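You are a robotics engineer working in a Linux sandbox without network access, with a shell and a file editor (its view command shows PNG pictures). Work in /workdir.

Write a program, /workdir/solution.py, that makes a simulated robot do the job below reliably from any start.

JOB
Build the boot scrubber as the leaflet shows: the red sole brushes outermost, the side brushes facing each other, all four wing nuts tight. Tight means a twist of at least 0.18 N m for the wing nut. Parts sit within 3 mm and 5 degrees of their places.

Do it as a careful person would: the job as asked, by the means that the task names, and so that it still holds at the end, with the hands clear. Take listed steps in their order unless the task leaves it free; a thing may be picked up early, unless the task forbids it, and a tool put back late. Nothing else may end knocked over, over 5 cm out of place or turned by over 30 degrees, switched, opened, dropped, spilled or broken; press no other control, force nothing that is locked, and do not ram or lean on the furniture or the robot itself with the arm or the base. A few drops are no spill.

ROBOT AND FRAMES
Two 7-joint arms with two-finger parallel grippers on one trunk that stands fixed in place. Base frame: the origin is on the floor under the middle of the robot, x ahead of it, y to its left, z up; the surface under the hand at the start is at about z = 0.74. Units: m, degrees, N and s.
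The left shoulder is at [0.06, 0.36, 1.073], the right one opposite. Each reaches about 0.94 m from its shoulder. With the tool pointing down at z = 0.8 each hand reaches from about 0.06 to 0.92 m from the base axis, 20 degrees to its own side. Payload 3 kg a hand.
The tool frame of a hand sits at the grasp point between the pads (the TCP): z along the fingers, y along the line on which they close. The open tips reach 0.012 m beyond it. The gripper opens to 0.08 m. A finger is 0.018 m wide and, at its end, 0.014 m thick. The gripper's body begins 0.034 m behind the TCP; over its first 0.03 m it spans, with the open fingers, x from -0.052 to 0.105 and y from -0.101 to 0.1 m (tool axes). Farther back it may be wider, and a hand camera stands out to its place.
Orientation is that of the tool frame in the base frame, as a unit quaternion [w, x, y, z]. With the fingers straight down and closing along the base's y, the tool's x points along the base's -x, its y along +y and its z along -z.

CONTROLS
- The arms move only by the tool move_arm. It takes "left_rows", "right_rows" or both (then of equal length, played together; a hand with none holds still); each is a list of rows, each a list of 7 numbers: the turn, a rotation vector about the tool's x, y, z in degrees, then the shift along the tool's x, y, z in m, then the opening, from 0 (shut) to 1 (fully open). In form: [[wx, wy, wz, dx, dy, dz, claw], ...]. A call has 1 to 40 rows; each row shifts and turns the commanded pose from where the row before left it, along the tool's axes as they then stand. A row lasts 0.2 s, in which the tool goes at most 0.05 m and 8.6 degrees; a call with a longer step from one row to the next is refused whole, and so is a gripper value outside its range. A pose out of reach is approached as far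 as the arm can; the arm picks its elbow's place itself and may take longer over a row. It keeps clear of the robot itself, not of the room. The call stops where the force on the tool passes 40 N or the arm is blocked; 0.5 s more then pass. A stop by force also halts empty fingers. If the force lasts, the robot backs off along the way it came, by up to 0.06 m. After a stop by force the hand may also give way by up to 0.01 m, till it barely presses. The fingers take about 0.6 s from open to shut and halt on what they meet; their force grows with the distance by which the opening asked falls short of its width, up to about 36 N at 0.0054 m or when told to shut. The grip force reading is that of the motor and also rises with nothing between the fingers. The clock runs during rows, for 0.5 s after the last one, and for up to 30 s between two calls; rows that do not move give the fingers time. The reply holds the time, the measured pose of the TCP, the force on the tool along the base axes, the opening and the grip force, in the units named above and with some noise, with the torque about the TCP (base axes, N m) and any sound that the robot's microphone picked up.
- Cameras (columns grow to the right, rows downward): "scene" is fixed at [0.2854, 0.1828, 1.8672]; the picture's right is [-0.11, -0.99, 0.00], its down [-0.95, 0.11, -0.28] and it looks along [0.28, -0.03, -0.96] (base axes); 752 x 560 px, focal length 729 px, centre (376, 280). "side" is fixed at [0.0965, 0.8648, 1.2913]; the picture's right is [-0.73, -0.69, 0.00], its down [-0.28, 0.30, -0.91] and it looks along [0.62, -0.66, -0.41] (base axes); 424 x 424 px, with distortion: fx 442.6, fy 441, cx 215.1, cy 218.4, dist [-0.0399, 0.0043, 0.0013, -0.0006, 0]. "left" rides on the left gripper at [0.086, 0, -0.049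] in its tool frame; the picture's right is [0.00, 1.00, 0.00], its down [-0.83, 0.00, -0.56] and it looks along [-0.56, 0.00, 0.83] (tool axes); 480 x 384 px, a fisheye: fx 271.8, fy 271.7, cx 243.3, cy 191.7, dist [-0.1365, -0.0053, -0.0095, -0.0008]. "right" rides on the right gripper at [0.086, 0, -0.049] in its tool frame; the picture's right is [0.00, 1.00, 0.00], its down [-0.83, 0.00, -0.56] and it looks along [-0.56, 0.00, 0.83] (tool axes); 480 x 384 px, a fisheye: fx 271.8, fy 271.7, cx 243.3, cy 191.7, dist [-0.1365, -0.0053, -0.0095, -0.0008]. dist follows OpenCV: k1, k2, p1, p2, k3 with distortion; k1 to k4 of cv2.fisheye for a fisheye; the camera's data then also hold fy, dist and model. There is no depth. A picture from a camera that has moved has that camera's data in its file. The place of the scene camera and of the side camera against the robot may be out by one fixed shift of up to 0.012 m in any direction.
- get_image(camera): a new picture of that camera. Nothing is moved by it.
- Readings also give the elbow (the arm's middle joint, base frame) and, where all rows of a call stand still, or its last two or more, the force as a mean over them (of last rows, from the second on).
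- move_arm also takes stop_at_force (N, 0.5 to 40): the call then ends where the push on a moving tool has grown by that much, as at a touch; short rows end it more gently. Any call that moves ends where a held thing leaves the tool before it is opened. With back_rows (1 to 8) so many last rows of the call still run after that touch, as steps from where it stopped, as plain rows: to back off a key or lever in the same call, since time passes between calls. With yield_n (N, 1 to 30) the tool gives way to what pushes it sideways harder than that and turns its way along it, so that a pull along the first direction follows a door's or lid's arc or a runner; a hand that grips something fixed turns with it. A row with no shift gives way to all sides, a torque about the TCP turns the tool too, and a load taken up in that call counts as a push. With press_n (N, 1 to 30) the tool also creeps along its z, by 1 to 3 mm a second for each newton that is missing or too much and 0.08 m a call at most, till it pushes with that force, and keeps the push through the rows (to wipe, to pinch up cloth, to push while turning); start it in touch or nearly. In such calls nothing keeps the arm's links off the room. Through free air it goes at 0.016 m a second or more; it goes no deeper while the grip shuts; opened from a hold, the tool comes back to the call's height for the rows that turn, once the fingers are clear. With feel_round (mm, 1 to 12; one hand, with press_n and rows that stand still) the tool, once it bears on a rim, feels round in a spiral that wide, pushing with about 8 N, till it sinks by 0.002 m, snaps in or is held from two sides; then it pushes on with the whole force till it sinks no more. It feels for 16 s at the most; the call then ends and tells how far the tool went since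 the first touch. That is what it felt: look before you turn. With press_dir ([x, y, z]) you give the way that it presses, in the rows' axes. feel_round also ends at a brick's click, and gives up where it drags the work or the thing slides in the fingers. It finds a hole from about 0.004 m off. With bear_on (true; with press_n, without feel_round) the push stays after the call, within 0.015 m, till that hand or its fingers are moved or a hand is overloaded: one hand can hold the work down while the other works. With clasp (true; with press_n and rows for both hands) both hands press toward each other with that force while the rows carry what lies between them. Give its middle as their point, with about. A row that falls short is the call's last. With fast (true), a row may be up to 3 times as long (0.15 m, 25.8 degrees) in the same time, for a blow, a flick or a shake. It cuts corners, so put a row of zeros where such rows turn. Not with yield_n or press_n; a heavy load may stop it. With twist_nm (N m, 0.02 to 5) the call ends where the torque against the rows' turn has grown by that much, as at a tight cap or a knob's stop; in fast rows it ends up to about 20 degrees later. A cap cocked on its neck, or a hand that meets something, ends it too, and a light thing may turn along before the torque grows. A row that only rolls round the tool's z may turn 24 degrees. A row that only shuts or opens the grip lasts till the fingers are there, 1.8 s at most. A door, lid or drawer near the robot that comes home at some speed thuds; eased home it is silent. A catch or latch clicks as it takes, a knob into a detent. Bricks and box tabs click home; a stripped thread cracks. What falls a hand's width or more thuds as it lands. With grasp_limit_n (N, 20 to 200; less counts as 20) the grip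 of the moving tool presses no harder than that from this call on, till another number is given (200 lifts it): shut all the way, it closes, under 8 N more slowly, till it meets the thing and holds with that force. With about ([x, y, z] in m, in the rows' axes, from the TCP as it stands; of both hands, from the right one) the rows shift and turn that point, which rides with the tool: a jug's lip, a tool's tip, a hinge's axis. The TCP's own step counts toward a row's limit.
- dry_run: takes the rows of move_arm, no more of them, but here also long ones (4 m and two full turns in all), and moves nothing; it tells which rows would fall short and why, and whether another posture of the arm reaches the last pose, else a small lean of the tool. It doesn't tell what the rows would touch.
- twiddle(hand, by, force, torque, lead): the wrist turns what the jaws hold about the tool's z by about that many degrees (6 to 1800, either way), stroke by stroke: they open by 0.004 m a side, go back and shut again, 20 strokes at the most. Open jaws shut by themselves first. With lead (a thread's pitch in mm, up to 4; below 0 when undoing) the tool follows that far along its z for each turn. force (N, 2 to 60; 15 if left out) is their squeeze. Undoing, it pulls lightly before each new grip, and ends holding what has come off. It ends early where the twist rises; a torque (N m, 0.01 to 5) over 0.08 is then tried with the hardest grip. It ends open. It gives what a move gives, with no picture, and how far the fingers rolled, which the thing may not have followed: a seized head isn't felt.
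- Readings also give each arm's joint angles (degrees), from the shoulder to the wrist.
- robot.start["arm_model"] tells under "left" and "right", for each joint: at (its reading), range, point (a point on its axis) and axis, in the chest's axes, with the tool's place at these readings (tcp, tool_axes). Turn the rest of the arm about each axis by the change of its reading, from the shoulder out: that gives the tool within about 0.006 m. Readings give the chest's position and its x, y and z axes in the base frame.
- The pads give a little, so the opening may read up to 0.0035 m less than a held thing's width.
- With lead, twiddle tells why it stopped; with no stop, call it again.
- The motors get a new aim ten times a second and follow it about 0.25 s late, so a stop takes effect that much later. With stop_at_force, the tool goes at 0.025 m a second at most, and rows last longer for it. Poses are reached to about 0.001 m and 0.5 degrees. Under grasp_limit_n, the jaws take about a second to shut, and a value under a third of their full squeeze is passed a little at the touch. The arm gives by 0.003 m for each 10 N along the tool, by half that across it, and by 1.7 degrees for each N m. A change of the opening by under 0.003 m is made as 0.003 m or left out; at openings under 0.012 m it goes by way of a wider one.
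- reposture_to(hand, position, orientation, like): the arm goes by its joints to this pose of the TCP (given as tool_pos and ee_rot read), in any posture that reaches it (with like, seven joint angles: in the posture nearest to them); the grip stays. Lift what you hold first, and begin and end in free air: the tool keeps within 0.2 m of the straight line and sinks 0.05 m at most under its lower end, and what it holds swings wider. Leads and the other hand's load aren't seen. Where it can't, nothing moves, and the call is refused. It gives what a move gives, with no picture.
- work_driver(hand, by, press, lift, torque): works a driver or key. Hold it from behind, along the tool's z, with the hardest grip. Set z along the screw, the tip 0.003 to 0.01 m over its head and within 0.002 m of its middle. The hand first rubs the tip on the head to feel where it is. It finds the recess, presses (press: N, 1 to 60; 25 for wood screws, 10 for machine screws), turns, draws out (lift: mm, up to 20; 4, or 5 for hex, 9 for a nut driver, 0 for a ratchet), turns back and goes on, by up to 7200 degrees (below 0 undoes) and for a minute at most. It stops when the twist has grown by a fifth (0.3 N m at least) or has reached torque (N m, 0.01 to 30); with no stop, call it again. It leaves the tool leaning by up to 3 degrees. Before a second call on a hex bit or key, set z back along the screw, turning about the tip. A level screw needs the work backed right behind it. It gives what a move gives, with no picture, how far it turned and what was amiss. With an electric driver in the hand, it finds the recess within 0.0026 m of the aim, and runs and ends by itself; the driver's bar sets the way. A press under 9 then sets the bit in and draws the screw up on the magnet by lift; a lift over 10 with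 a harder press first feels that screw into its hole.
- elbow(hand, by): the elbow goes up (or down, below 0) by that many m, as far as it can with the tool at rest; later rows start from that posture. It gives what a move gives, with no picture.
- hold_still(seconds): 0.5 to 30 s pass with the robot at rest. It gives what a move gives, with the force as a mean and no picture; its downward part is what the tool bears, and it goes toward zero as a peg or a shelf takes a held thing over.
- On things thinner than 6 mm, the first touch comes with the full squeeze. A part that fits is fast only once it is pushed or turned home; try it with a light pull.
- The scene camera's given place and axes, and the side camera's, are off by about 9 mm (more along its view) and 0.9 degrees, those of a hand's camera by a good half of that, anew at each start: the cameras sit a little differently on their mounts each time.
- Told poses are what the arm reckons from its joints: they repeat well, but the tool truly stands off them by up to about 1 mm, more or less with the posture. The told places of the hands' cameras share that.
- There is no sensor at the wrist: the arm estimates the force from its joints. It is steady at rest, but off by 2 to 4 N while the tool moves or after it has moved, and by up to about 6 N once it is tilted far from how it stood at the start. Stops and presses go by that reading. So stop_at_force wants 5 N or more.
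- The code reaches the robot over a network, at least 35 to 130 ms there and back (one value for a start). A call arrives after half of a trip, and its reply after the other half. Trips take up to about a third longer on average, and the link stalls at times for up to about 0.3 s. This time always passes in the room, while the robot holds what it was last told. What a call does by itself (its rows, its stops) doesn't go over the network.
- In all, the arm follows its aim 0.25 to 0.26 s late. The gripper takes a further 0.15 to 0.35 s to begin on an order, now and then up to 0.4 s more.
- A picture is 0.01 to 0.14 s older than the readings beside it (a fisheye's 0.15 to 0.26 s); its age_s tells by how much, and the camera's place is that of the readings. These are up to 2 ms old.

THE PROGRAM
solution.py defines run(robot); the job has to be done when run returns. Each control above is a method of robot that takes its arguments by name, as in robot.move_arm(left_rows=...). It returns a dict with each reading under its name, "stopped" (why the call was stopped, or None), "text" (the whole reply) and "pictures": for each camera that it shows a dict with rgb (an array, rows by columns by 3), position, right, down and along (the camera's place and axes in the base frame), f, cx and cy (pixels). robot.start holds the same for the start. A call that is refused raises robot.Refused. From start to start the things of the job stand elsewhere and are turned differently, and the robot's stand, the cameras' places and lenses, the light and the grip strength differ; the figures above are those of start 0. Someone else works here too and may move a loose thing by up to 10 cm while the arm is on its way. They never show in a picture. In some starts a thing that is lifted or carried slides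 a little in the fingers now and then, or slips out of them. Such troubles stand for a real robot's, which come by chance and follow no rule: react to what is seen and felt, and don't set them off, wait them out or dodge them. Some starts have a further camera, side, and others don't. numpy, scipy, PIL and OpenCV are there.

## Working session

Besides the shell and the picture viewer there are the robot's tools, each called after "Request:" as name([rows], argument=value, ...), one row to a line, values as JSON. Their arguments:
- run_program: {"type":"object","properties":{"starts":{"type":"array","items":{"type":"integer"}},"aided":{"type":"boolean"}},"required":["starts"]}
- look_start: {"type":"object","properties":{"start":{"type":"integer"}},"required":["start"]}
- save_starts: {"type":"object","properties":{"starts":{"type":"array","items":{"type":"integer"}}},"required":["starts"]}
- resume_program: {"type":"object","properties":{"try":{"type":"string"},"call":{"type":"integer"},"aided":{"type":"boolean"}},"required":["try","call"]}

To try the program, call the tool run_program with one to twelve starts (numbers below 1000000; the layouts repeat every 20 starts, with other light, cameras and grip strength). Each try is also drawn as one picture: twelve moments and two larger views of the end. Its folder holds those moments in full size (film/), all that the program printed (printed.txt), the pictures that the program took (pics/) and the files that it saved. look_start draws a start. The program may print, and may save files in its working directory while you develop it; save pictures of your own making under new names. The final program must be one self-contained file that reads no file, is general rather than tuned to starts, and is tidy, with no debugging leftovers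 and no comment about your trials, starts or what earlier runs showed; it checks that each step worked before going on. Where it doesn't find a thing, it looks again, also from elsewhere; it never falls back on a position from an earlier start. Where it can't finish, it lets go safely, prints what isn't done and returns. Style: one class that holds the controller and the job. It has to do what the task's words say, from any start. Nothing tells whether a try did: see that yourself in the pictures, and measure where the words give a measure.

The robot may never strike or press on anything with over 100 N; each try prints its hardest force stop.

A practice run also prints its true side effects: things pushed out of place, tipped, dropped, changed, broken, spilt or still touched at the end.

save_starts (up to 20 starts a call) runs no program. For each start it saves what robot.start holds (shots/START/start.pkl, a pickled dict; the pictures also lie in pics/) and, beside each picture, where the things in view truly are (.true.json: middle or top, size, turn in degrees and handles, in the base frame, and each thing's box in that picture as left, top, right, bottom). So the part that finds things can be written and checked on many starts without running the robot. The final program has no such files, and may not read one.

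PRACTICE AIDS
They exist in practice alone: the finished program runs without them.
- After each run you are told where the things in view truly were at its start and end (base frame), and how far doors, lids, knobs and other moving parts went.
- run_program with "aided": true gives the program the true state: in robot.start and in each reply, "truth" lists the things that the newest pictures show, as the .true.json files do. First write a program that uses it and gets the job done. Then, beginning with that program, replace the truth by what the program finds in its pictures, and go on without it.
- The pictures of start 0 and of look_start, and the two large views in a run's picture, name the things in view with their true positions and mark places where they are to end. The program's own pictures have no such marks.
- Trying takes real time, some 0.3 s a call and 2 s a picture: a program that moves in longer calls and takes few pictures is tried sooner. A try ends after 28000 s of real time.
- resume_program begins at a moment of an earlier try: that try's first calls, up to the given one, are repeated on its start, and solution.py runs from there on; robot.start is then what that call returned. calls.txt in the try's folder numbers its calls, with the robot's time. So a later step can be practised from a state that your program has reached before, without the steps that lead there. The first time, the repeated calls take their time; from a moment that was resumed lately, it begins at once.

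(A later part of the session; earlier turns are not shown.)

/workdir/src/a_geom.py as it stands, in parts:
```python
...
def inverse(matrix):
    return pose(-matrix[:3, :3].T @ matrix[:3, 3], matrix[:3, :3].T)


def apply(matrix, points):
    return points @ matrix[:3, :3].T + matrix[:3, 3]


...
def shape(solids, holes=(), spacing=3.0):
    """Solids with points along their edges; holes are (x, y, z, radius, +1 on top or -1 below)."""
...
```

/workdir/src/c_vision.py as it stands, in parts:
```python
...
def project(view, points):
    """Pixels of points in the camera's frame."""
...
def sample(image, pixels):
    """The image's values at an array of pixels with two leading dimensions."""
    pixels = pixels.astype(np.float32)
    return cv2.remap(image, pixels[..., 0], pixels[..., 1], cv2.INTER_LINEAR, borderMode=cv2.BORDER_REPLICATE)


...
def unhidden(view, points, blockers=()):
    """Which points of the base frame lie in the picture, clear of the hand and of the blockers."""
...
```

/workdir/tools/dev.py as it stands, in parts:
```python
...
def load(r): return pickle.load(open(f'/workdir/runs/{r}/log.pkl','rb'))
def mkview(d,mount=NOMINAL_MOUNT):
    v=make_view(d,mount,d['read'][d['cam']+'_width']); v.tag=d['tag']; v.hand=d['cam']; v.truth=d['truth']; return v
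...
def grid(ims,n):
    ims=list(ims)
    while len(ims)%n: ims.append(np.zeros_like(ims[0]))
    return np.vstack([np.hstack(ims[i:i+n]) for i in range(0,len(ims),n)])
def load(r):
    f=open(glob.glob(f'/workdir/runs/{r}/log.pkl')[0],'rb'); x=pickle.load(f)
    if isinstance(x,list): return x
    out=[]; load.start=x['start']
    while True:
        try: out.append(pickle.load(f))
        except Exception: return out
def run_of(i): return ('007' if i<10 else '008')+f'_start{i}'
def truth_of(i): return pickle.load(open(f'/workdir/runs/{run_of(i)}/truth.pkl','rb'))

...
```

```bash
cd /workdir; cat src/b_models.py; cat src/c_vision.py
```

```text
# ---------------------------------------------------------------- the robot's hand

NOMINAL_MOUNT = pose((0.086, 0, -0.049)) @ turn(Y, -34.2) @ turn(Z, 90)
LENS_RADIUS = 238
OPENING = 0.08
FINGER_TIP = 12 * MM
ARM_LENGTH, WRIST_BACK, WRIST_ASIDE = 0.7194, 0.207, 0.088
WRIST_MIDDLE = {"left": -45, "right": 45}
WRIST_RANGE = 164

HAND_SOLIDS = [
    solid([(x, y, z) for z, half in ((-34, 20), (-45, 22), (-105, 24)) for x in (-half, half) for y in (-103, 103)]),
    box((-52, -20), (-16, 16), (-86, -44)),
    solid([(x, y, z) for x, z in ((68, -60), (89, -46), (112, -70), (90, -86)) for y in (-13, 13)]),
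    solid([(x, y, z) for x, z in ((20, -92), (20, -105), (80, -68), (85, -81)) for y in (-7, 7)]),
    lathe(0, 0, [(-85, 33), (-105, 47), (-260, 55)]),
    solid(np.vstack([circle(x, y, z, 25, 8) for x, y in ((0, 0), (-48, -48), (-48, 48), (48, 48), (48, -48)) for z in (-105, -155)])),
]


def finger_solids(width, tip=FINGER_TIP / MM, pad=7.0):
    gap = width / MM / 2
    knuckle = ((9.5, 7.5, -pad), (9.5, 15, -pad), (10.5, 17.5, -23), (10.5, 26, -23))
    return [body for s in (1, -1) for body in (
        box((-9, 9), (s * gap, s * (gap + 14)), (-pad, tip)),
        solid([(a * x, s * (gap + y), z) for x, y, z in knuckle for a in (1, -1)]),
        box((-10.5, 10.5), (s * (gap + 11.5), s * (gap + 26)), (-36, -23)))]


@lru_cache(maxsize=None)
def gripper_solids(width):
    """What a hand hides from its own camera."""
    return finger_solids(width, tip=9) + HAND_SOLIDS[:1]


def finger_lines(count=10):
    """Points and tangents along the clear edges of both open fingers."""
    ends = np.array([(8.7, 49.1, 6.7, 8.8, 49.2, -4.8), (9.7, 40.2, 9.0, 9.7, 48.1, 9.2), (8.8, 54.2, 5.4, 8.8, 54.3, -4.6),
                     (9.7, 56.9, -8.8, 10.1, 65.1, -21.8), (7.0, 47.6, -5.8, -7.0, 48.2, -5.1),
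                     (-8.2, 42.1, -5.2, -8.1, 47.7, -5.4), (-9.3, 50.2, -9.8, -9.5, 55.4, -19.2)]).reshape(-1, 2, 3) * MM
    rows = [(*(a + t * (b - a)), *unit(b - a)) for a, b in np.vstack([ends, ends * [1, -1, 1]])
            for t in (np.arange(count) + 0.5) / count]
    return np.hsplit(np.array(rows), 2)


# ---------------------------------------------------------------- the parts, each as it stands in the scrubber

STUDS = [(x, y) for x in (85, -85) for y in (46, -46)]
STUD_TOP = 110 * MM
WING = ((5, 2), (10, 2), (17, 11.5), (16, 17.7), (13, 19), (9, 18), (6.5, 11.3), (5, 9))


def bores(xs, radius, height):
    return [(x, 0, z, radius, side) for x in xs for z, side in ((0, -1), (height, 1))]


def sole_brush(block, bristles):
    return shape([box((-95, 95), (-13, 13), (0, 14), block), box((-66, 66), (-12, 12), (14, 32), bristles, False)])


SHAPES = {
    "base": shape([box((-114.6, 114.6), (-99.6, 99.6), (1, 11.7), "green")]
                  + [lathe(x, y, [(91.7, 2.9), (109, 2.9)]) for x, y in STUDS]
                  + [lathe(x, y, [(11.7, 3), (91.7, 3)], edges=False) for x, y in STUDS]),
    "yellow sole brush": sole_brush("yellow", "pale"),
    "red sole brush": sole_brush("red", "black"),
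    "clamp bar": shape([box((-85, 85), (-12.2, 12.2), (0, 10), "grey")], bores((46, -46), 3.3, 10)),
    "spacer": shape([lathe(0, 0, [(0, 8.8), (22, 8.8)], "dark")], bores((0,), 3.2, 22), spacing=2),
    "side brush": shape([box((-85, 85), (-12.2, 12.2), (0, 36), "tan"), box((-79, 79), (12.2, 40), (3, 33), "brown", False)],
                        bores((46, -46), 3.4, 36)),
    "wing nut": shape([lathe(0, 0, [(0, 7.1), (11.5, 7.1)], "steel")]
                      + [solid([(s * x, y, z) for x, z in WING for y in (1.5, -1.5)], "steel") for s in (1, -1)],
                      bores((0,), 2.9, 11.5), spacing=2),
}


# ---------------------------------------------------------------- pictures

EDGE_CONTRAST = 0.05


def project(view, points):
    """Pixels of points in the camera's frame."""
    radius = np.hypot(points[..., 0], points[..., 1]) + 1e-12
    theta = np.arctan2(radius, points[..., 2])
    t2, k = np.minimum(theta, 1.15) ** 2, view.dist
    scale = theta * (1 + t2 * (k[0] + t2 * (k[1] + t2 * (k[2] + t2 * k[3])))) / radius
    return points[..., :2] * scale[..., None] * view.focal + view.centre


def in_picture(view, pixels, border=3):
    height, width = view.rgb.shape[:2]
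    return ((np.linalg.norm(pixels - view.centre, axis=-1) < LENS_RADIUS - border) & (pixels[..., 1] > border)
            & (pixels[..., 1] < height - 1 - border) & (pixels[..., 0] > border) & (pixels[..., 0] < width - 1 - border))


def sample(image, pixels):
    """The image's values at an array of pixels with two leading dimensions."""
    pixels = pixels.astype(np.float32)
    return cv2.remap(image, pixels[..., 0], pixels[..., 1], cv2.INTER_LINEAR, borderMode=cv2.BORDER_REPLICATE)


def make_view(picture, mount, width):
    """A hand camera's picture with the tool's pose, the camera's true pose and the image's gradients."""
    axes = Rotation.from_matrix(np.column_stack([picture[k] for k in ("right", "down", "along")])).as_matrix()
    tool = pose(picture["position"], axes) @ inverse(NOMINAL_MOUNT)
    view = Record(rgb=picture["rgb"], tool=tool, camera=tool @ mount, width=width, dist=picture["dist"],
                  focal=np.array([picture["f"], picture["fy"]]), centre=np.array([picture["cx"], picture["cy"]]))
    smooth = cv2.GaussianBlur(view.rgb.astype(np.float32), (0, 0), 0.7)
    level = cv2.GaussianBlur(smooth.mean(2), (0, 0), 3)[..., None] + 25
    view.gradient = [cv2.Scharr(smooth, -1, dx, 1 - dx, scale=1 / 32) / level for dx in (1, 0)]
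    return view


def unhidden(view, points, blockers=()):
    """Which points of the base frame lie in the picture, clear of the hand and of the blockers."""
    seen = in_picture(view, project(view, apply(inverse(view.camera), points)))
    for solids, where in [(gripper_solids(round(view.width, 3)), view.tool), *blockers]:
        into = inverse(where)
        seen[seen] = ~hidden_by(solids, apply(into, view.camera[:3, 3]), apply(into, points[seen]), 0.8 * MM)
    return seen


def visible_edges(view, model, placed, blockers=()):
    """The points and tangents, in the camera's frame, of those edges of a placed model that a view shows."""
    local = inverse(view.camera) @ placed
    eye = inverse(local)[:3, 3]
    sight = unit(eye - model.points)
    f1, f2 = ((sight * normals).sum(1) for normals in model.faces)
    index = np.flatnonzero(np.where(model.rounded, f1 * f2 < 0, np.maximum(f1, f2) > 0.08))
    index = index[unhidden(view, apply(placed, model.points[index]), blockers)]
    index = index[~hidden_by(model.solids, eye, model.points[index], -0.05 * MM)]
    return apply(local, model.points[index]), model.tangents[index] @ local[:3, :3].T


def pixels_and_normals(view, points, tangents):
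    pixels = project(view, points)
    along = project(view, points + 0.1 * MM * tangents) - pixels
    return pixels, unit(along[:, ::-1] * [1, -1])


def edge_strength(view, pixels, normals):
    """The contrast across an edge at pixels (points by places by 2), less half of that along it."""
    gx, gy = (sample(g, pixels) for g in view.gradient)
    nx, ny = normals[:, 0, None, None], normals[:, 1, None, None]
    across = np.linalg.norm(gx * nx + gy * ny, axis=-1)
    return np.maximum(across - 0.5 * np.linalg.norm(gx * ny - gy * nx, axis=-1), 0)


def match_edges(view, points, tangents, reach):
    """For each edge point: the offset to the image's edge (pixels), its weight, and its slope with the point."""
    pixels, normals = pixels_and_normals(view, points, tangents)
    offsets = np.arange(-2 * reach - 1, 2 * reach + 1.1, 0.5)
    strength = edge_strength(view, pixels[:, None] + offsets[:, None] * normals[:, None], normals)
    before, here, after = strength[:, :-2], strength[:, 1:-1], strength[:, 2:]
    merit = here / (here + EDGE_CONTRAST) * np.exp(-0.5 * (offsets[1:-1] / reach) ** 2) * (here > before) * (here >= after)
    best = (np.arange(len(points)), merit.argmax(1))
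    fine = 0.25 * (after[best] - before[best]) / np.maximum(2 * here[best] - before[best] - after[best], 1e-9)
    weight = here[best] ** 2 / (here[best] ** 2 + EDGE_CONTRAST ** 2) * (merit[best] > 0)
    slope = np.column_stack([((project(view, points + 1e-5 * axis) - pixels) * normals).sum(1) / 1e-5 for axis in np.eye(3)])
    return offsets[1:-1][best[1]] + np.clip(fine, -0.25, 0.25), weight, slope


def edge_equations(view, points, tangents, reach, pivot):
    """Rows of offset, weight, slopes with a step of the thing about the pivot, and slopes with one of the camera."""
    if len(points) == 0:
        return np.zeros((0, 14))
    offset, weight, slope = match_edges(view, points, tangents, reach)
    outside = slope @ view.camera[:3, :3].T
    return np.column_stack([offset, weight, outside, np.cross(apply(view.camera, points) - pivot, outside),
                            -slope, np.cross(slope, points)])


def solve_robustly(jacobian, offset, weight, stiffness, strain, scale):
    """The step that explains the offsets, held back by springs that are already strained."""
    step = np.zeros(jacobian.shape[1])
    for width in (3 * scale, 1.5 * scale, scale, scale):
        w = weight / (1 + ((offset - jacobian @ step) / width) ** 2) ** 2
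        normal = jacobian.T @ (jacobian * w[:, None]) + stiffness
        step = np.linalg.solve(normal, jacobian.T @ (w * offset) - stiffness @ strain)
    return step


def springs(shifts, turns):
    """The stiffness that lets a pose give by so many mm and degrees along and about the axes."""
    return np.diag(np.concatenate([np.multiply(shifts, MM), np.radians(turns)]) ** -2.0)


def stepped(placed, step, pivot):
    return pose(pivot) @ nudge(step) @ pose(-pivot) @ placed


def refine(views, model, placed, stiffness, reaches=(3, 2, 1), blockers=()):
    """The pose near the given one at which the model's edges lie on those in the views."""
    strain = np.zeros(6)
    for reach in reaches:
        pivot = apply(placed, model.middle)
        rows = np.vstack([edge_equations(view, *visible_edges(view, model, placed, blockers), reach, pivot) for view in views])
        step = solve_robustly(rows[:, 2:8], rows[:, 0], rows[:, 1], stiffness, strain, max(0.6, reach / 2.5))
        placed, strain = stepped(placed, step, pivot), strain + step
    return placed


def mount_from_fingers(view):
    """A first guess at the camera's true place, from where its picture shows the open fingers."""
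    points, tangents = finger_lines(5)
    points, tangents = apply(inverse(NOMINAL_MOUNT), points), tangents @ NOMINAL_MOUNT[:3, :3]
    across = np.arange(-12, 12.1, 0.8)
    shifts = np.array(list(product(across, across, np.arange(-24, 24.1, 1.5)))) * MM
    normals = pixels_and_normals(view, points, tangents)[1]
    merit = np.concatenate([np.sqrt(edge_strength(view, project(view, points[:, None] - part), normals)).mean(0)
                            for part in np.array_split(shifts, 8)])
    return NOMINAL_MOUNT @ pose(shifts[merit.argmax()])


def calibrate(views, fingers, mount, base):
    """The camera's mount and the base's pose that fit both the views of the base and the view of the fingers."""
    stiffness = np.diag(np.concatenate([np.diag(springs((20, 20, 0.5), (0.05, 0.05, 10))), np.diag(springs([5] * 3, [0.5] * 3))]))
    strain = np.zeros(12)
    for reach in (6, 4, 3, 2, 1.5, 1, 1):
        rows = []
        for view in views:
            view.camera = view.tool @ mount
            rows.append(edge_equations(view, *visible_edges(view, SHAPES["base"], base), reach, base[:3, 3]))
        points, tangents = finger_lines()
        own = edge_equations(fingers, apply(inverse(mount), points), tangents @ mount[:3, :3], min(reach, 2), base[:3, 3])
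        rows = np.vstack([*rows, own * np.repeat([1, 3, 0, 1], [1, 1, 6, 6])])
        step = solve_robustly(rows[:, 2:], rows[:, 0], rows[:, 1], stiffness, strain, max(0.6, reach / 2.5))
        base, mount, strain = stepped(base, step[:6], base[:3, 3]), mount @ nudge(step[6:]), strain + step
    return mount, base
```

```bash
cd /workdir; cat src/k_motion.py; cat tools/dev.py; cat tools/rec.py; cat solution.py
```

```text
class Scrubber:
    """The controller of both arms and the job that they do."""

    def __init__(self, robot):
        self.robot = robot
        self.reading = robot.start
        self.bias = {hand: np.zeros(3) for hand in HANDS}
        self.aim = {hand: self.tool(hand) for hand in HANDS}
        self.claw = {hand: 1.0 for hand in HANDS}
        self.mount = {hand: NOMINAL_MOUNT for hand in HANDS}
        chest = pose(robot.start["chest position"], np.transpose(robot.start["chest axes"]))
        self.shoulder = {hand: apply(chest, np.array(robot.start["arm_model"][hand]["point"][0])) for hand in HANDS}
        self.init_job()

    # ------------------------------------------------------------ moving

    def tool(self, hand):
        """The measured pose of the tool, in the same reckoning as its camera's pictures."""
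        w, x, y, z = self.reading[hand + "_ee_rot"]
        return pose(self.reading[hand + "_tool_pos"] + self.bias[hand], Rotation.from_quat([x, y, z, w]).as_matrix())

    def width(self, hand):
        return self.reading[hand + "_width"]

    def azimuth(self, hand, point):
        return heading(point - self.shoulder[hand])

    def yaw_and_lean(self, hand, tool):
        """The tool's yaw, wound as the wrist can take it, and its lean from straight down."""
        attitude = tool[:3, :3] @ DOWN[:3, :3].T
        _, _, z, w = Rotation.from_matrix(attitude).as_quat()
        middle = self.azimuth(hand, tool[:3, 3]) + WRIST_MIDDLE[hand]
        yaw = middle + (np.degrees(2 * np.arctan2(z, w)) - middle + 180) % 360 - 180
        return yaw, Rotation.from_matrix(turn(Z, -yaw)[:3, :3] @ attitude).as_rotvec()

    def spare_reach(self, hand, tool):
        """How much further the arm could stretch (m) and the wrist could wind (degrees) at this pose."""
        flange = tool[:3, 3] - WRIST_BACK * tool[:3, 2] - self.shoulder[hand]
        along = flange @ tool[:3, 2]
        across = np.linalg.norm(flange - along * tool[:3, 2]) - WRIST_ASIDE
        wound = self.yaw_and_lean(hand, tool)[0] - self.azimuth(hand, tool[:3, 3]) - WRIST_MIDDLE[hand]
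        return ARM_LENGTH - np.hypot(along, across), WRIST_RANGE - abs(wound)

    def poses_between(self, hand, start, goal, step=0.045, swing=8.0):
        (yaw0, lean0), (yaw1, lean1) = self.yaw_and_lean(hand, start), self.yaw_and_lean(hand, goal)
        turned = abs(yaw1 - yaw0) + np.degrees(np.linalg.norm(lean1 - lean0))
        count = int(max(distance(start, goal) / step, turned / swing)) + 1
        return [pose(start[:3, 3] + t * (goal[:3, 3] - start[:3, 3])) @ turn(Z, yaw0 + t * (yaw1 - yaw0))
                @ nudge([0, 0, 0, *(lean0 + t * (lean1 - lean0))]) @ DOWN for t in np.arange(1, count + 1) / count]

    def rows_through(self, hand, goals, step=0.045, swing=8.0):
        poses = [self.aim[hand]]
        for goal in goals:
            poses += self.poses_between(hand, poses[-1], goal, step, swing)
        return [[*rotation_vector(a, b), *(inverse(a) @ b)[:3, 3], self.claw[hand]] for a, b in zip(poses, poses[1:])]

    def play(self, hand, rows, **options):
        """Runs rows; tells whether they all ran. Otherwise the aim is taken up where the tool stands."""
        for first in range(0, len(rows), 40):
            part = np.array(rows[first:first + 40], float)
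            self.reading = self.robot.move_arm(**{hand + "_rows": part.tolist()}, **options)
            for row in part:
                self.aim[hand] = self.aim[hand] @ nudge([*row[3:6], *np.radians(row[:3])])
            halted = self.reading["stopped"] or any("out of reach" in key for key in self.reading)
            if halted or "press_n" in options:
                self.aim[hand] = self.tool(hand)
            if halted:
                return False
        return True

    def rest(self, hand, count=2):
        return [[0] * 6 + [self.claw[hand]]] * count

    def move(self, hand, *goals, step=0.045, rest=0, **options):
        return self.play(hand, self.rows_through(hand, goals, step) + self.rest(hand, rest), **options)

    def settle(self, hand, goal, tolerance=0.25 * MM, tries=4):
        """Takes out what the arm is still off from a goal that it has just moved to."""
        for _ in range(tries):
            self.aim[hand] = self.tool(hand)
            if distance(self.aim[hand], goal) < tolerance and angle(self.aim[hand], goal) < 0.15:
                break
            self.move(hand, goal, rest=1)
        self.aim[hand] = self.tool(hand)

    def set_claw(self, hand, width, **options):
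        self.claw[hand] = float(np.clip(width / OPENING, 0, 1))
        self.play(hand, self.rest(hand, 1), **options)

    def can_move(self, hand, *goals):
        rows = np.array(self.rows_through(hand, goals, step=0.2, swing=40), float)
        return "in reach" in self.robot.dry_run(**{hand + "_rows": rows.tolist()})["text"]

    def look(self, hand):
        """A new view from a hand that stands still."""
        view = make_view(self.robot.get_image(camera=hand)["pictures"][hand], self.mount[hand], self.width(hand))
        bias = view.tool[:3, 3] - self.reading[hand + "_tool_pos"]
        self.aim[hand] = pose(bias - self.bias[hand]) @ self.aim[hand]
        self.bias[hand], view.hand = bias, hand
        return view

    def viewpoint(self, hand, target, back, yaw, pitch=0.0, below=0.0):
        """A tool pose in reach that shows the target from that far, so many degrees below the picture's middle."""
        while True:
            attitude = turn(Z, yaw) @ turn(Y, pitch) @ DOWN
            camera = attitude @ NOMINAL_MOUNT @ turn(X, -below)
            tool = pose(target - back * camera[:3, 2] - camera[:3, 3]) @ attitude
            spare = self.spare_reach(hand, tool)[0]
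            if spare > 0.015 or pitch <= -5:
                break
            pitch -= 5
        while self.spare_reach(hand, tool)[0] < 0.015:
            tool = pose(0.005 * unit((self.shoulder[hand] - tool[:3, 3]) * [1, 1, 0])) @ tool
        return tool
import pickle, sys, glob, time
_src=''.join(open(f).read() for f in sorted(glob.glob('/workdir/src/[a-z]_*.py')))
exec(compile(_src,'solution_all','exec'))
np.set_printoptions(precision=2,suppress=True,linewidth=200)
def load(r): return pickle.load(open(f'/workdir/runs/{r}/log.pkl','rb'))
def mkview(d,mount=NOMINAL_MOUNT):
    v=make_view(d,mount,d['read'][d['cam']+'_width']); v.tag=d['tag']; v.hand=d['cam']; v.truth=d['truth']; return v
def overlay(view,items,zoom=3,crop=None,gain=1.3,match=None):
    im=cv2.resize(np.clip(view.rgb*gain,0,255).astype(np.uint8),None,fx=zoom,fy=zoom,interpolation=cv2.INTER_CUBIC)[:,:,::-1].copy()
    allp=[]
    for m,T in items:
        px=project(view,visible_edges(view,m,T)[0]); allp.append(px)
        for p in px: cv2.circle(im,tuple(int(round(v*16)) for v in (p+.5)*zoom-.5),12,(255,0,255),-1,cv2.LINE_AA,4)
    if crop:
        allp=np.vstack(allp); c=(allp.min(0)+allp.max(0))/2 if len(allp) else view.centre
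        im=cv2.getRectSubPix(im,crop,tuple(float(round(x)) for x in c*zoom))
    return im
def grid(ims,n):
    ims=list(ims)
    while len(ims)%n: ims.append(np.zeros_like(ims[0]))
    return np.vstack([np.hstack(ims[i:i+n]) for i in range(0,len(ims),n)])
def load(r):
    f=open(glob.glob(f'/workdir/runs/{r}/log.pkl')[0],'rb'); x=pickle.load(f)
    if isinstance(x,list): return x
    out=[]; load.start=x['start']
    while True:
        try: out.append(pickle.load(f))
        except Exception: return out
def run_of(i): return ('007' if i<10 else '008')+f'_start{i}'
def truth_of(i): return pickle.load(open(f'/workdir/runs/{run_of(i)}/truth.pkl','rb'))

KIND={'scrubber base':('base',0,(0,0,55)),'soft sole brush':('yellow sole brush',0,(0,0,16)),'stiff sole brush':('red sole brush',0,(0,0,16)),'clamp bar':('clamp bar',90,(0,0,5)),'side brush':('side brush',-90,(0,14,18)),'spacer':('spacer',0,(0,0,11)),'wing nut':('wing nut',0,(0,0,9.5))}
def truth_pose(t,tilt=None):
    f,dy,c=KIND[t['name']]
    return pose(t['centre'])@turn(Z,t['yaw'])@(tilt if tilt is not None else turn(X,t['tilt']))@turn(Z,dy)@shift(*(-np.array(c)*MM))
def show(T): return f"{T[:3,3]*1000} rv {Rotation.from_matrix(T[:3,:3]).as_rotvec(degrees=True)}"
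"""development wrapper: records pictures and calls, sends prints to out.txt"""
import pickle, sys, time, traceback, numpy as np
class Rec:
    def __init__(s,robot):
        s.r=robot; s.start=robot.start; s.Refused=robot.Refused; s.last=robot.start; s.n=0; s.np=0; s.tag=''; s.t0=time.time()
        s.f=open('log.pkl','wb'); s.calls=open('calls2.txt','w',buffering=1); s.truth=robot.start.get('truth')
        pickle.dump(dict(start={k:v for k,v in robot.start.items() if k!='pictures'}),s.f)
    def __getattr__(s,name):
        def f(**k):
            r=getattr(s.r,name)(**k); s.n+=1
            if name=='get_image':
                c=k['camera']; d=dict(r['pictures'][c]); s.truth=r.get('truth')
                d.update(cam=c,tag=s.tag,truth=s.truth,call=s.n,read={a:b for a,b in s.last.items() if a not in('pictures','truth','text','arm_model')})
                pickle.dump(d,s.f); s.f.flush(); print(s.n,'pic',c,'#%d'%s.np,s.tag,file=s.calls); s.np+=1
            elif name=='dry_run': print(s.n,name,r['text'][:150],file=s.calls)
            else:
                s.last=r; h=k.get('hand') or ('left' if 'left_rows' in k else 'right')
                extra={a:b for a,b in r.items() if a not in s.start and a!='truth' and 'allow' not in a and 'mean' not in a}
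                print(s.n,r['clock'],name,h[0],len(k.get(h+'_rows',[])),{a:b for a,b in k.items() if 'rows' not in a or a=='back_rows'} or '',r[h+'_tool_pos'],'w',r[h+'_width'],r[h+'_grasp_force'],'F',r[h+'_contact_force'],'T',r[h+'_ft_torque'],(r['stopped'] or '')[:90],extra or '',file=s.calls)
            return r
        return f
def main(fn,robot):
    out=sys.stdout; sys.stdout=open('out.txt','w',buffering=1); r=Rec(robot)
    try: fn(r)
    except Exception: traceback.print_exc(file=sys.stdout); print('CRASH',traceback.format_exc()[-200:],file=out)
    print('real %.0f s, cpu %.0f s, calls %d, pics %d'%(time.time()-r.t0,time.process_time(),r.n,r.np)); sys.stdout=out
import sys; sys.path.insert(0,'/workdir/tools')
from dev import *
import rec
Scrubber.init_job=lambda s:None
def job(r):
    s=Scrubber(r); TT=r.start['truth']; tb=[t for t in TT if t['name']=='scrubber base'][0]; B=truth_pose(tb)
    mode={664:'strokes',627:'strokes2',625:'lynut',706:'side',696:'lynut',676:'strokes3',633:'left'}[round(tb['centre'][0]*1000)]
    h,g=('left',1) if mode=='left' else ('right',-1)
    park={'left':pose([.36,.42,1.05])@DOWN,'right':pose([.36,-.42,1.05])@DOWN}
    for k in park: s.move(k,park[k])
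    seen=list(TT); V=[]
    def shot(T,tag):
        r.tag=tag; s.move(h,T,rest=2); v=s.look(h)
        for t in r.truth:
            if not any(o['name']==t['name'] and o['centre']==t['centre'] for o in seen): seen.append(t)
        return v
    b=B[:3,3]+[0,0,.02]; az=s.azimuth(h,b)
    for x,y in ((.70,.44),(.70,.13),(.42,.13)): V.append(shot(pose([x,g*y,1.02])@turn(Y,8)@DOWN,'survey'))
    for yaw in (0,g*75,-g*40,-g*115): V.append(shot(s.viewpoint(h,b,.24,az+yaw,0,-3),'calib'))
    if mode=='touch':
        for yaw,p,back in ((0,50,.27),(0,-25,.3),(g*70,45,.27),(-g*70,45,.27),(-g*70,-20,.3),(0,30,.4)): V.append(shot(s.viewpoint(h,b,back,az+yaw,p,-3),'pitch'))
    f=make_view(dict(position=[0,0,0],right=X,down=Y,along=Z,rgb=np.mean([v.rgb for v in V],0),dist=V[0].dist,f=V[0].focal[0],fy=V[0].focal[1],cx=V[0].centre[0],cy=V[0].centre[1]),NOMINAL_MOUNT,.08)
    s.mount[h],B=calibrate(V[:7],f,mount_from_fingers(f),B); print(mode,'mount',show(inverse(NOMINAL_MOUNT)@s.mount[h]),'base',show(B))
    P=lambda *a:print(s.reading['clock'],*a,flush=True)
    def high(T,z=.92): return shift(z=max(0,z-T[2,3]))@T
    def goto(T,z=.92,**k): s.move(h,high(s.aim[h],z),high(T,z),T,**k)
    def near(name,p,tilt=0): return truth_pose(min([t for t in seen if t['name']==name and t['tilt']==tilt],key=lambda t:np.linalg.norm(np.array(t['centre'][:2])-p)))
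    def rel(T): return (inverse(B)@T)[:3,3]*1000
    def facing(T): return max([T,T@turn(Z,180)],key=lambda x:s.spare_reach(h,x)[1]-.5*abs(s.yaw_and_lean(h,x)[0]-s.azimuth(h,x[:3,3])))
    def pick(kind,T,G,w,back=.16,flip=True):
        c=apply(T,SHAPES[kind].middle); a=s.azimuth(h,c); W=[]
        for yaw in (0,g*70):
            goto(s.viewpoint(h,c,back,a+yaw,0,-10),.88,rest=2); r.tag=kind; W.append(s.look(h))
        T=refine(W,SHAPES[kind],shift(z=-.0003)@T,springs((3,3,.05),(.1,.1,5))); P(kind,show(T))
        tool=facing(T@G) if flip else T@G; s.claw[h]=w/OPENING; goto(shift(z=.02)@tool,.88); s.move(h,tool,step=.01,rest=1); P('grasp err',show(inverse(tool)@s.tool(h)))
        held=inverse(s.tool(h))@T; s.set_claw(h,0); P('width',s.width(h),s.reading[h+'_grasp_force']); s.move(h,shift(z=.02)@tool,step=.01); s.move(h,high(tool,.9),rest=2)
        held[1,3]=0
        return inhand(kind,held)
    def inhand(kind,held):
        r.tag='held '+kind; v=s.look(h); v.camera=s.mount[h]; v.tool=np.eye(4)
        h2=refine([v],SHAPES[kind],held,springs((2,.3,2),(.3,3,.3))); P('held',show(held),'->',show(h2)); return held
    def touch(T,depth,force=6):
        s.move(h,shift(z=-depth)@T,step=.002,stop_at_force=force); return s.tool(h)
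    def relook(tool):
        nonlocal B
        W=[]
        for T in (s.viewpoint(h,b,.24,az,0,-3),s.viewpoint(h,b,.24,az+g*75,0,-3)): goto(T,rest=2); r.tag='base'; W.append(s.look(h))
        B2=refine(W,SHAPES['base'],B,springs((3,3,1),(.1,.1,2))); P('base moved',show(inverse(B)@B2)); B=B2
    studs=sorted(STUDS,key=lambda p:np.linalg.norm(apply(B,np.array([*p,0])*MM)-s.shoulder[h]))
    if mode=='touch':
        M2,B2=calibrate(V,f,s.mount[h],B); print('with pitch',show(inverse(s.mount[h])@M2),show(B2))
        s.claw[h]=0
        for name,p,top in (('plate',(0,0),12),('stud',studs[0],110),('stud2',studs[1],110),('table',None,0),('mat',0,9)):
            c=np.array([.45,-.1,TABLE]) if p is None else np.array([.56,-.345,TABLE]) if p==0 else apply(B,np.array([*p,0])*MM)
            T=pose([c[0],c[1],TABLE+(top+12+8)*MM])@turn(Z,s.azimuth(h,c))@DOWN@shift(y=.007); goto(T,rest=1); t=touch(T,.014); F0=s.reading[h+'_contact_force']
            s.play(h,s.rest(h,3)); P(name,'tip at',(s.tool(h)[2,3]-TABLE)*1000-12,'raw',(s.reading[h+'_tool_pos'][2]-TABLE)*1000-12,F0,s.reading[h+'_contact_force']); s.move(h,T,rest=3); P('   free',s.reading[h+'_contact_force'],show(inverse(T)@s.tool(h)))
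        T=pose([.55,-.1,.9])@DOWN; goto(T,rest=1)
        for k in range(6):
            T=shift(*np.random.default_rng(k).uniform(-.03,.03,3))@T; s.move(h,T,rest=1); P('move',show(inverse(T)@s.tool(h)))
            for i in range(3): s.aim[h]=s.tool(h); s.move(h,T,rest=1); P('    corr',show(inverse(T)@s.tool(h)))
            for i in range(3): T=shift(z=-.003)@T; s.aim[h]=s.tool(h); s.move(h,T,rest=1); P('    down',show(inverse(T)@s.tool(h)))
        return
    def thread(kind,held,place,height,depth,name):
        goal=B@place; tool=min([goal@turn(Z,a)@inverse(held) for a in ((0,180) if 'bar' in kind else (0,) if 'brush' in kind else range(0,360,10))],key=lambda x:abs(s.yaw_and_lean(h,x)[0]-s.azimuth(h,x[:3,3])-(135 if 'nut' in kind else 0)))
        T=shift(z=height+.005)@tool; goto(shift(z=.015)@T); s.move(h,T,step=.008,rest=1); P('above',show(inverse(T)@s.tool(h))); r.tag='above'; s.look(h)
        touch(T,.005+depth); P(name,'part at',rel(s.tool(h)@held),s.reading['stopped'],s.reading[h+'_contact_force']); r.tag='touch'; s.look(h)
        if s.reading['stopped'] and rel(s.tool(h)@held)[2]>place[2,3]*1000+height*1000-5 and 'nut' not in kind:
            s.play(h,s.rest(h,3),press_n=10,feel_round=3); P('feel',rel(s.tool(h)@held),s.reading['text'][:600]); s.look(h)
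            touch(s.tool(h),depth-.003,10); P(name,'part at',rel(s.tool(h)@held),s.reading['stopped'],s.reading[h+'_contact_force'])
    def drop(w):
        s.set_claw(h,w); P('let go',s.reading['text'][-300:]); s.move(h,high(s.aim[h]),rest=2); r.tag='after'; s.look(h); P([t for t in r.truth if abs(t['centre'][0]-b[0])<.12 and abs(t['centre'][1]-b[1])<.12]); s.claw[h]=1
    def nuttruth(): r.tag='open'; s.look(h); P([(t['centre'],t['yaw'],t['foot_top_z']) for t in r.truth if t['name']=='wing nut' and t['centre'][2]>.78])
    if mode.startswith('strokes'):
        held=pick('wing nut',near('wing nut',[.6,-.37]),shift(z=.015)@DOWN,.03)
        thread('wing nut',held,shift(*np.array([*studs[0],94])*MM),.016,.012,'nut')
        z=lambda:rel(s.tool(h)@held)
        for k in range(28):
            opt=dict(strokes={},strokes2=dict(twist_nm=.5),strokes3=dict(twist_nm=.35))[mode]
            rows=[[0,0,22.5,0,0,0,0]]*8
            if mode=='strokes3': s.play(h,[[0,0,5,0,0,0,0]]); rows[0]=[0,0,17.5,0,0,0,0]
            a0=s.aim[h]; s.play(h,rows,**opt)
            P(k,z(),s.width(h),s.reading[h+'_contact_force'],s.reading[h+'_ft_torque'],(s.reading['stopped'] or '')[:60],{a:b for a,b in s.reading.items() if a not in r.start and a!='truth' and 'allow' not in a and 'stopped' not in a})
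            if s.reading['stopped']:
                done=rotation_vector(a0,s.aim[h])[2]%360; n=int((180-done)/22.5)+1; s.play(h,[[0,0,(180-done)/n,0,0,0,0]]*n); P('  rest',s.width(h),s.reading[h+'_ft_torque'],s.reading['stopped'])
            wide=s.width(h)>.016
            s.set_claw(h,.046)
            if k%4==0 or wide: nuttruth()
            if wide: break
            s.play(h,[[0,0,-22.5,0,0,0,s.claw[h]]]*8+[[0,0,0,0,0,.0005,s.claw[h]]]); s.set_claw(h,0)
        drop(.05)
    if mode=='side':
        for xs,gz in ((85,.026),(-85,.02)):
            T=near('side brush',[.5,-.3]); seen[:]=[t for t in seen if t['name']!='side brush' or distance(truth_pose(t),T)>.01]
            held=pick('side brush',T,shift(y=.014,z=gz)@DOWN,.064,.2)
            v=s.look(h); v.camera=s.mount[h]; v.tool=np.eye(4); held=refine([v],SHAPES['side brush'],pose([0,.014*np.sign(-held[1,1]),0])@held,springs((2,3,2),(3,3,3)),(6,4,3,2,1,1)); P('held',show(held))
            thread('side brush',held,shift(xs*MM,0,58*MM)@turn(Z,90*np.sign(xs)),52*MM,.035,'side'); drop(.066)
    if mode in('lynut','left'):
      for k in range(2):
        name='wing nut' if mode=='lynut' else 'spacer'
        T=near(name,[.5,g*.37],90); seen[:]=[t for t in seen if t['name']!=name or distance(truth_pose(t),T)>.001]
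        c=apply(T,np.array([0,0,.0135 if mode=='lynut' else .011])); up=T[:3,2]
        best=[]
        for sgn in ((1,) if mode=='lynut' else (1,-1)):
          for pitch,later in ((-25,48),(42,-28)):
            # tool x at pitch 0 points along -heading; turn(Y,+) lifts the camera
            yaw=heading(up*sgn)+(0 if pitch<0 else 180)
            for yaw in (yaw,yaw+180):
                tool=pose(c)@turn(Z,yaw)@turn(Y,pitch)@DOWN
                low=min(apply(tool,np.array([[.009,0,.012],[-.009,0,.012]]))[:,2]); floor=c[2]-(.007 if mode=='lynut' else .0088)
                corner=apply(tool,np.array([.009*np.sign(-pitch)*np.sign(1),0,.012])); corner=min(apply(tool,np.array([[.009,0,.012],[-.009,0,.012]])),key=lambda p:p[2])
                # the pad's low corner stands 2 mm over the floor, with the contact on its diagonal
                diag=unit(tool[:3,3]-corner); t=(c[2]-floor-.002)/diag[2]; tool=pose(c-t*diag-corner)@tool
                G=inverse(T)@tool; after=turn(Y,later)@DOWN@inverse(G)
                if after[2,2]*sgn>.8: best.append((s.spare_reach(h,tool),pitch,later,G,sgn))
        P([(b[0],b[1]) for b in best]); _,pitch,later,G,sgn=max(best,key=lambda b:min(b[0][0]*1000,b[0][1]))
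        held=pick(name,T,G,.05 if mode=='lynut' else .03,flip=False); held=inverse(G)
        spot=np.array([.45+.06*k,g*.12,TABLE]); tool=turn(Z,0)@turn(Y,later)@DOWN; P('tilt',np.degrees(np.arccos((tool@held)[2,2])))
        pts=apply(tool@held,SHAPES[name].corners); low=pts[:,2].min(); tip=min(apply(tool,np.array([[.009,0,.012],[-.009,0,.012]]))[:,2]); P('part low',low,'tip low',tip)
        tool=pose(spot-[*pts.mean(0)[:2],min(low,tip)-.001])@tool
        goto(shift(z=.01)@tool,.86); touch(shift(z=.01)@tool,.01,6); P(s.reading['stopped'],s.width(h)); r.tag='down'; s.look(h)
        s.set_claw(h,.055); s.move(h,shift(z=.03)@s.aim[h]); goto(s.viewpoint(h,spot,.16,0,0,-10),.86,rest=2); r.tag='stood'; s.look(h); P(spot,[(t['centre'],t['yaw'],t['tilt']) for t in r.truth if t['name']==name and t['centre'][0]<.56 and abs(t['centre'][1])<.2])
        s.claw[h]=1
def run(robot): rec.main(job,robot)
```

View /workdir/start0/pics/000_scene.png

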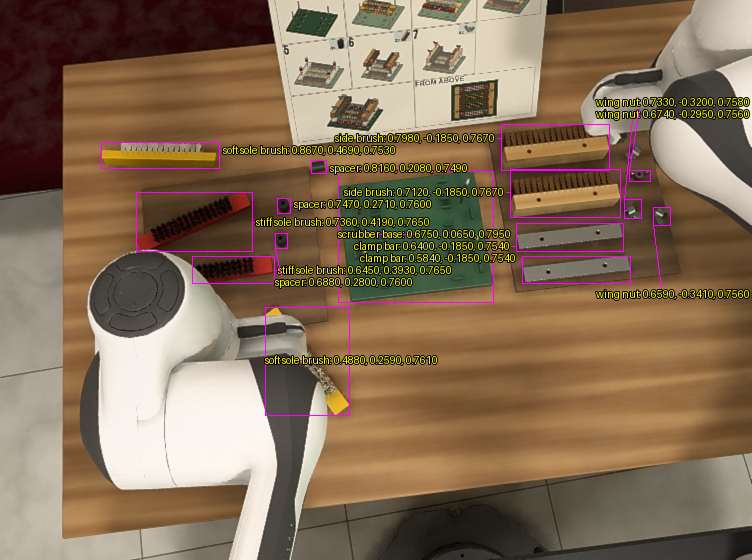

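```bash
cd /workdir; cat > /tmp/a.py <<'E'
import sys; sys.path.insert(0,'/workdir/tools')
from dev import *
L=load(run_of(0))
print([(d['cam'][0],d['tag']) for d in L])
for t in truth_of(0): print(t)
print(load.start.keys())
ims=[d['rgb'][:,:,::-1] for d in L if d['tag']=='survey']
cv2.imwrite('v/a.png',grid(ims,4))
import pickle
s=pickle.load(open('shots/0/start.pkl','rb')); print({k:(v.shape if hasattr(v,'shape') else v) for k,v in s['pictures']['scene'].items()})
print(s['pictures'].keys())
E
python /tmp/a.py; ls shots
```

```text
[('l', 'survey'), ('l', 'survey'), ('l', 'survey'), ('l', 'survey'), ('l', 'calib'), ('l', 'calib'), ('l', 'calib'), ('l', 'calib'), ('l', 'soft sole brush'), ('l', 'soft sole brush'), ('l', 'spacer'), ('l', 'spacer'), ('l', 'spacer'), ('l', 'spacer'), ('l', 'spacer'), ('l', 'spacer'), ('l', 'spacer'), ('l', 'spacer'), ('r', 'survey'), ('r', 'survey'), ('r', 'survey'), ('r', 'survey'), ('r', 'calib'), ('r', 'calib'), ('r', 'calib'), ('r', 'calib'), ('r', 'side brush'), ('r', 'side brush'), ('r', 'wing nut'), ('r', 'wing nut'), ('r', 'wing nut'), ('r', 'wing nut'), ('r', 'wing nut'), ('r', 'wing nut')]
{'name': 'scrubber base', 'centre': [0.675, 0.065, 0.795], 'size': [0.23, 0.2, 0.11], 'yaw': -90.0, 'tilt': 0, 'foot_top_z': [0.74, 0.85]}
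{'name': 'stiff sole brush', 'centre': [0.736, 0.419, 0.765], 'size': [0.19, 0.026, 0.032], 'yaw': -71.0, 'tilt': 0, 'foot_top_z': [0.749, 0.78]}
{'name': 'soft sole brush', 'centre': [0.488, 0.259, 0.761], 'size': [0.19, 0.026, 0.032], 'yaw': -149.0, 'tilt': 4, 'foot_top_z': [0.74, 0.782]}
{'name': 'soft sole brush', 'centre': [0.867, 0.469, 0.753], 'size': [0.19, 0.026, 0.032], 'yaw': -98.0, 'tilt': 93, 'foot_top_z': [0.739, 0.767]}
{'name': 'stiff sole brush', 'centre': [0.645, 0.393, 0.765], 'size': [0.19, 0.026, 0.032], 'yaw': -88.0, 'tilt': 0, 'foot_top_z': [0.749, 0.78]}
{'name': 'clamp bar', 'centre': [0.584, -0.185, 0.754], 'size': [0.024, 0.17, 0.01], 'yaw': 0.0, 'tilt': 0, 'foot_top_z': [0.749, 0.759]}
{'name': 'side brush', 'centre': [0.712, -0.185, 0.767], 'size': [0.052, 0.17, 0.036], 'yaw': 0.0, 'tilt': 0, 'foot_top_z': [0.749, 0.785]}
{'name': 'clamp bar', 'centre': [0.64, -0.185, 0.754], 'size': [0.024, 0.17, 0.01], 'yaw': 0.0, 'tilt': 0, 'foot_top_z': [0.749, 0.759]}
{'name': 'side brush', 'centre': [0.798, -0.185, 0.767], 'size': [0.052, 0.17, 0.036], 'yaw': 0.0, 'tilt': 0, 'foot_top_z': [0.749, 0.785]}
{'name': 'spacer', 'centre': [0.552, 0.415, 0.76], 'size': [0.018, 0.017, 0.022], 'yaw': 113.0, 'tilt': 0, 'foot_top_z': [0.749, 0.771]}
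{'name': 'spacer', 'centre': [0.747, 0.271, 0.76], 'size': [0.018, 0.017, 0.022], 'yaw': -15.0, 'tilt': 0, 'foot_top_z': [0.749, 0.771]}
{'name': 'spacer', 'centre': [0.688, 0.28, 0.76], 'size': [0.018, 0.017, 0.022], 'yaw': 89.0, 'tilt': 0, 'foot_top_z': [0.749, 0.771]}
{'name': 'spacer', 'centre': [0.816, 0.208, 0.749], 'size': [0.018, 0.017, 0.022], 'yaw': -177.0, 'tilt': 90, 'foot_top_z': [0.736, 0.761]}
{'name': 'wing nut', 'centre': [0.659, -0.341, 0.756], 'size': [0.034, 0.014, 0.019], 'yaw': -40.0, 'tilt': 90, 'foot_top_z': [0.749, 0.763]}
{'name': 'wing nut', 'centre': [0.674, -0.295, 0.756], 'size': [0.034, 0.014, 0.019], 'yaw': 18.0, 'tilt': 90, 'foot_top_z': [0.749, 0.763]}
{'name': 'wing nut', 'centre': [0.733, -0.32, 0.758], 'size': [0.034, 0.014, 0.019], 'yaw': -90.0, 'tilt': 0, 'foot_top_z': [0.749, 0.768]}
dict_keys(['stopped', 'text', 'clock', 'left_tool_pos', 'left_ee_rot', 'left_contact_force', 'left_ft_torque', 'left_width', 'left_grasp_force', 'left_joint angles', 'left_elbow', 'right_tool_pos', 'right_ee_rot', 'right_contact_force', 'right_ft_torque', 'right_width', 'right_grasp_force', 'right_joint angles', 'right_elbow', 'chest position', 'chest axes', 'truth', 'arm_model'])
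{'position': (3,), 'right': (3,), 'down': (3,), 'along': (3,), 'f': 728.8, 'cx': 376.0, 'cy': 280.0, 'age_s': 0.059, 'rgb': (560, 752, 3)}
dict_keys(['scene', 'right', 'left', 'side'])
0
1
10
11
12
13
14
15
16
17
18
19
2
3
4
5
6
7
8
9
```

View /workdir/v/a.png

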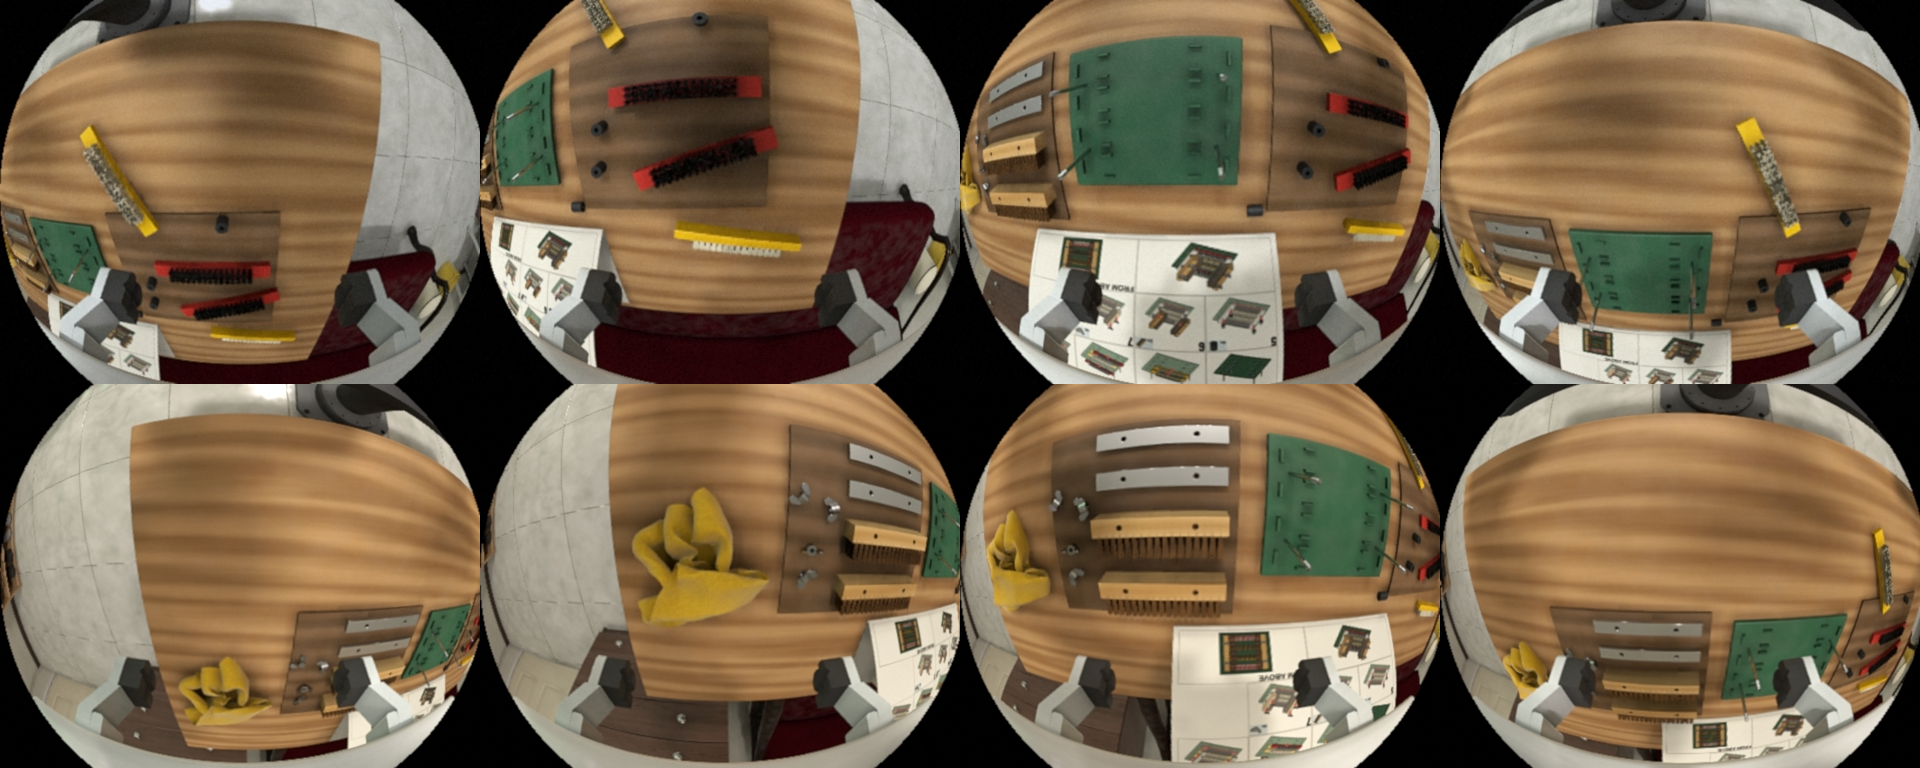

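```bash
cd /workdir; cat >> tools/dev.py <<'E'
CAL=pickle.load(open('/workdir/v/cal2.pkl','rb'))[1]
def views_of(i,tags=('survey',),nominal=False):
    return [mkview(d,NOMINAL_MOUNT if nominal else CAL[(i,d['cam'])][0]) for d in load(run_of(i)) if tags is None or d['tag'] in tags]
E
cat > /tmp/a.py <<'E'
import sys; sys.path.insert(0,'/workdir/tools')
from dev import *
print(list(CAL)[:3])
out=[]
xs=np.arange(1.05,.2,-.0025); ys=np.arange(.7,-.7,-.0025)
P=np.stack([*np.meshgrid(xs,ys,indexing='ij'),np.full((len(xs),len(ys)),.752)],-1)
for i in range(20):
    acc=0;W=0
    for v in views_of(i):
        c=apply(inverse(v.camera),P); px=project(v,c)
        ok=unhidden(v,P.reshape(-1,3)).reshape(P.shape[:2])
        r=P-v.camera[:3,3]; w=ok*(np.abs(r[...,2])/np.linalg.norm(r,axis=-1))**40+1e-30
        acc=acc+sample(v.rgb,px)*w[...,None]; W=W+w
    im=(acc/W[...,None]).astype(np.uint8)[:,:,::-1].copy(); cv2.putText(im,str(i),(5,25),0,.9,(255,255,0),2); out.append(im)
cv2.imwrite('v/a.png',grid(out[:12],3)); cv2.imwrite('v/b.png',grid(out[12:],3))
E
time python /tmp/a.py
```

```text
[(0, 'left'), (0, 'right'), (1, 'left')]
real	0m13.922s
user	0m25.278s
sys	0m0.806s
```

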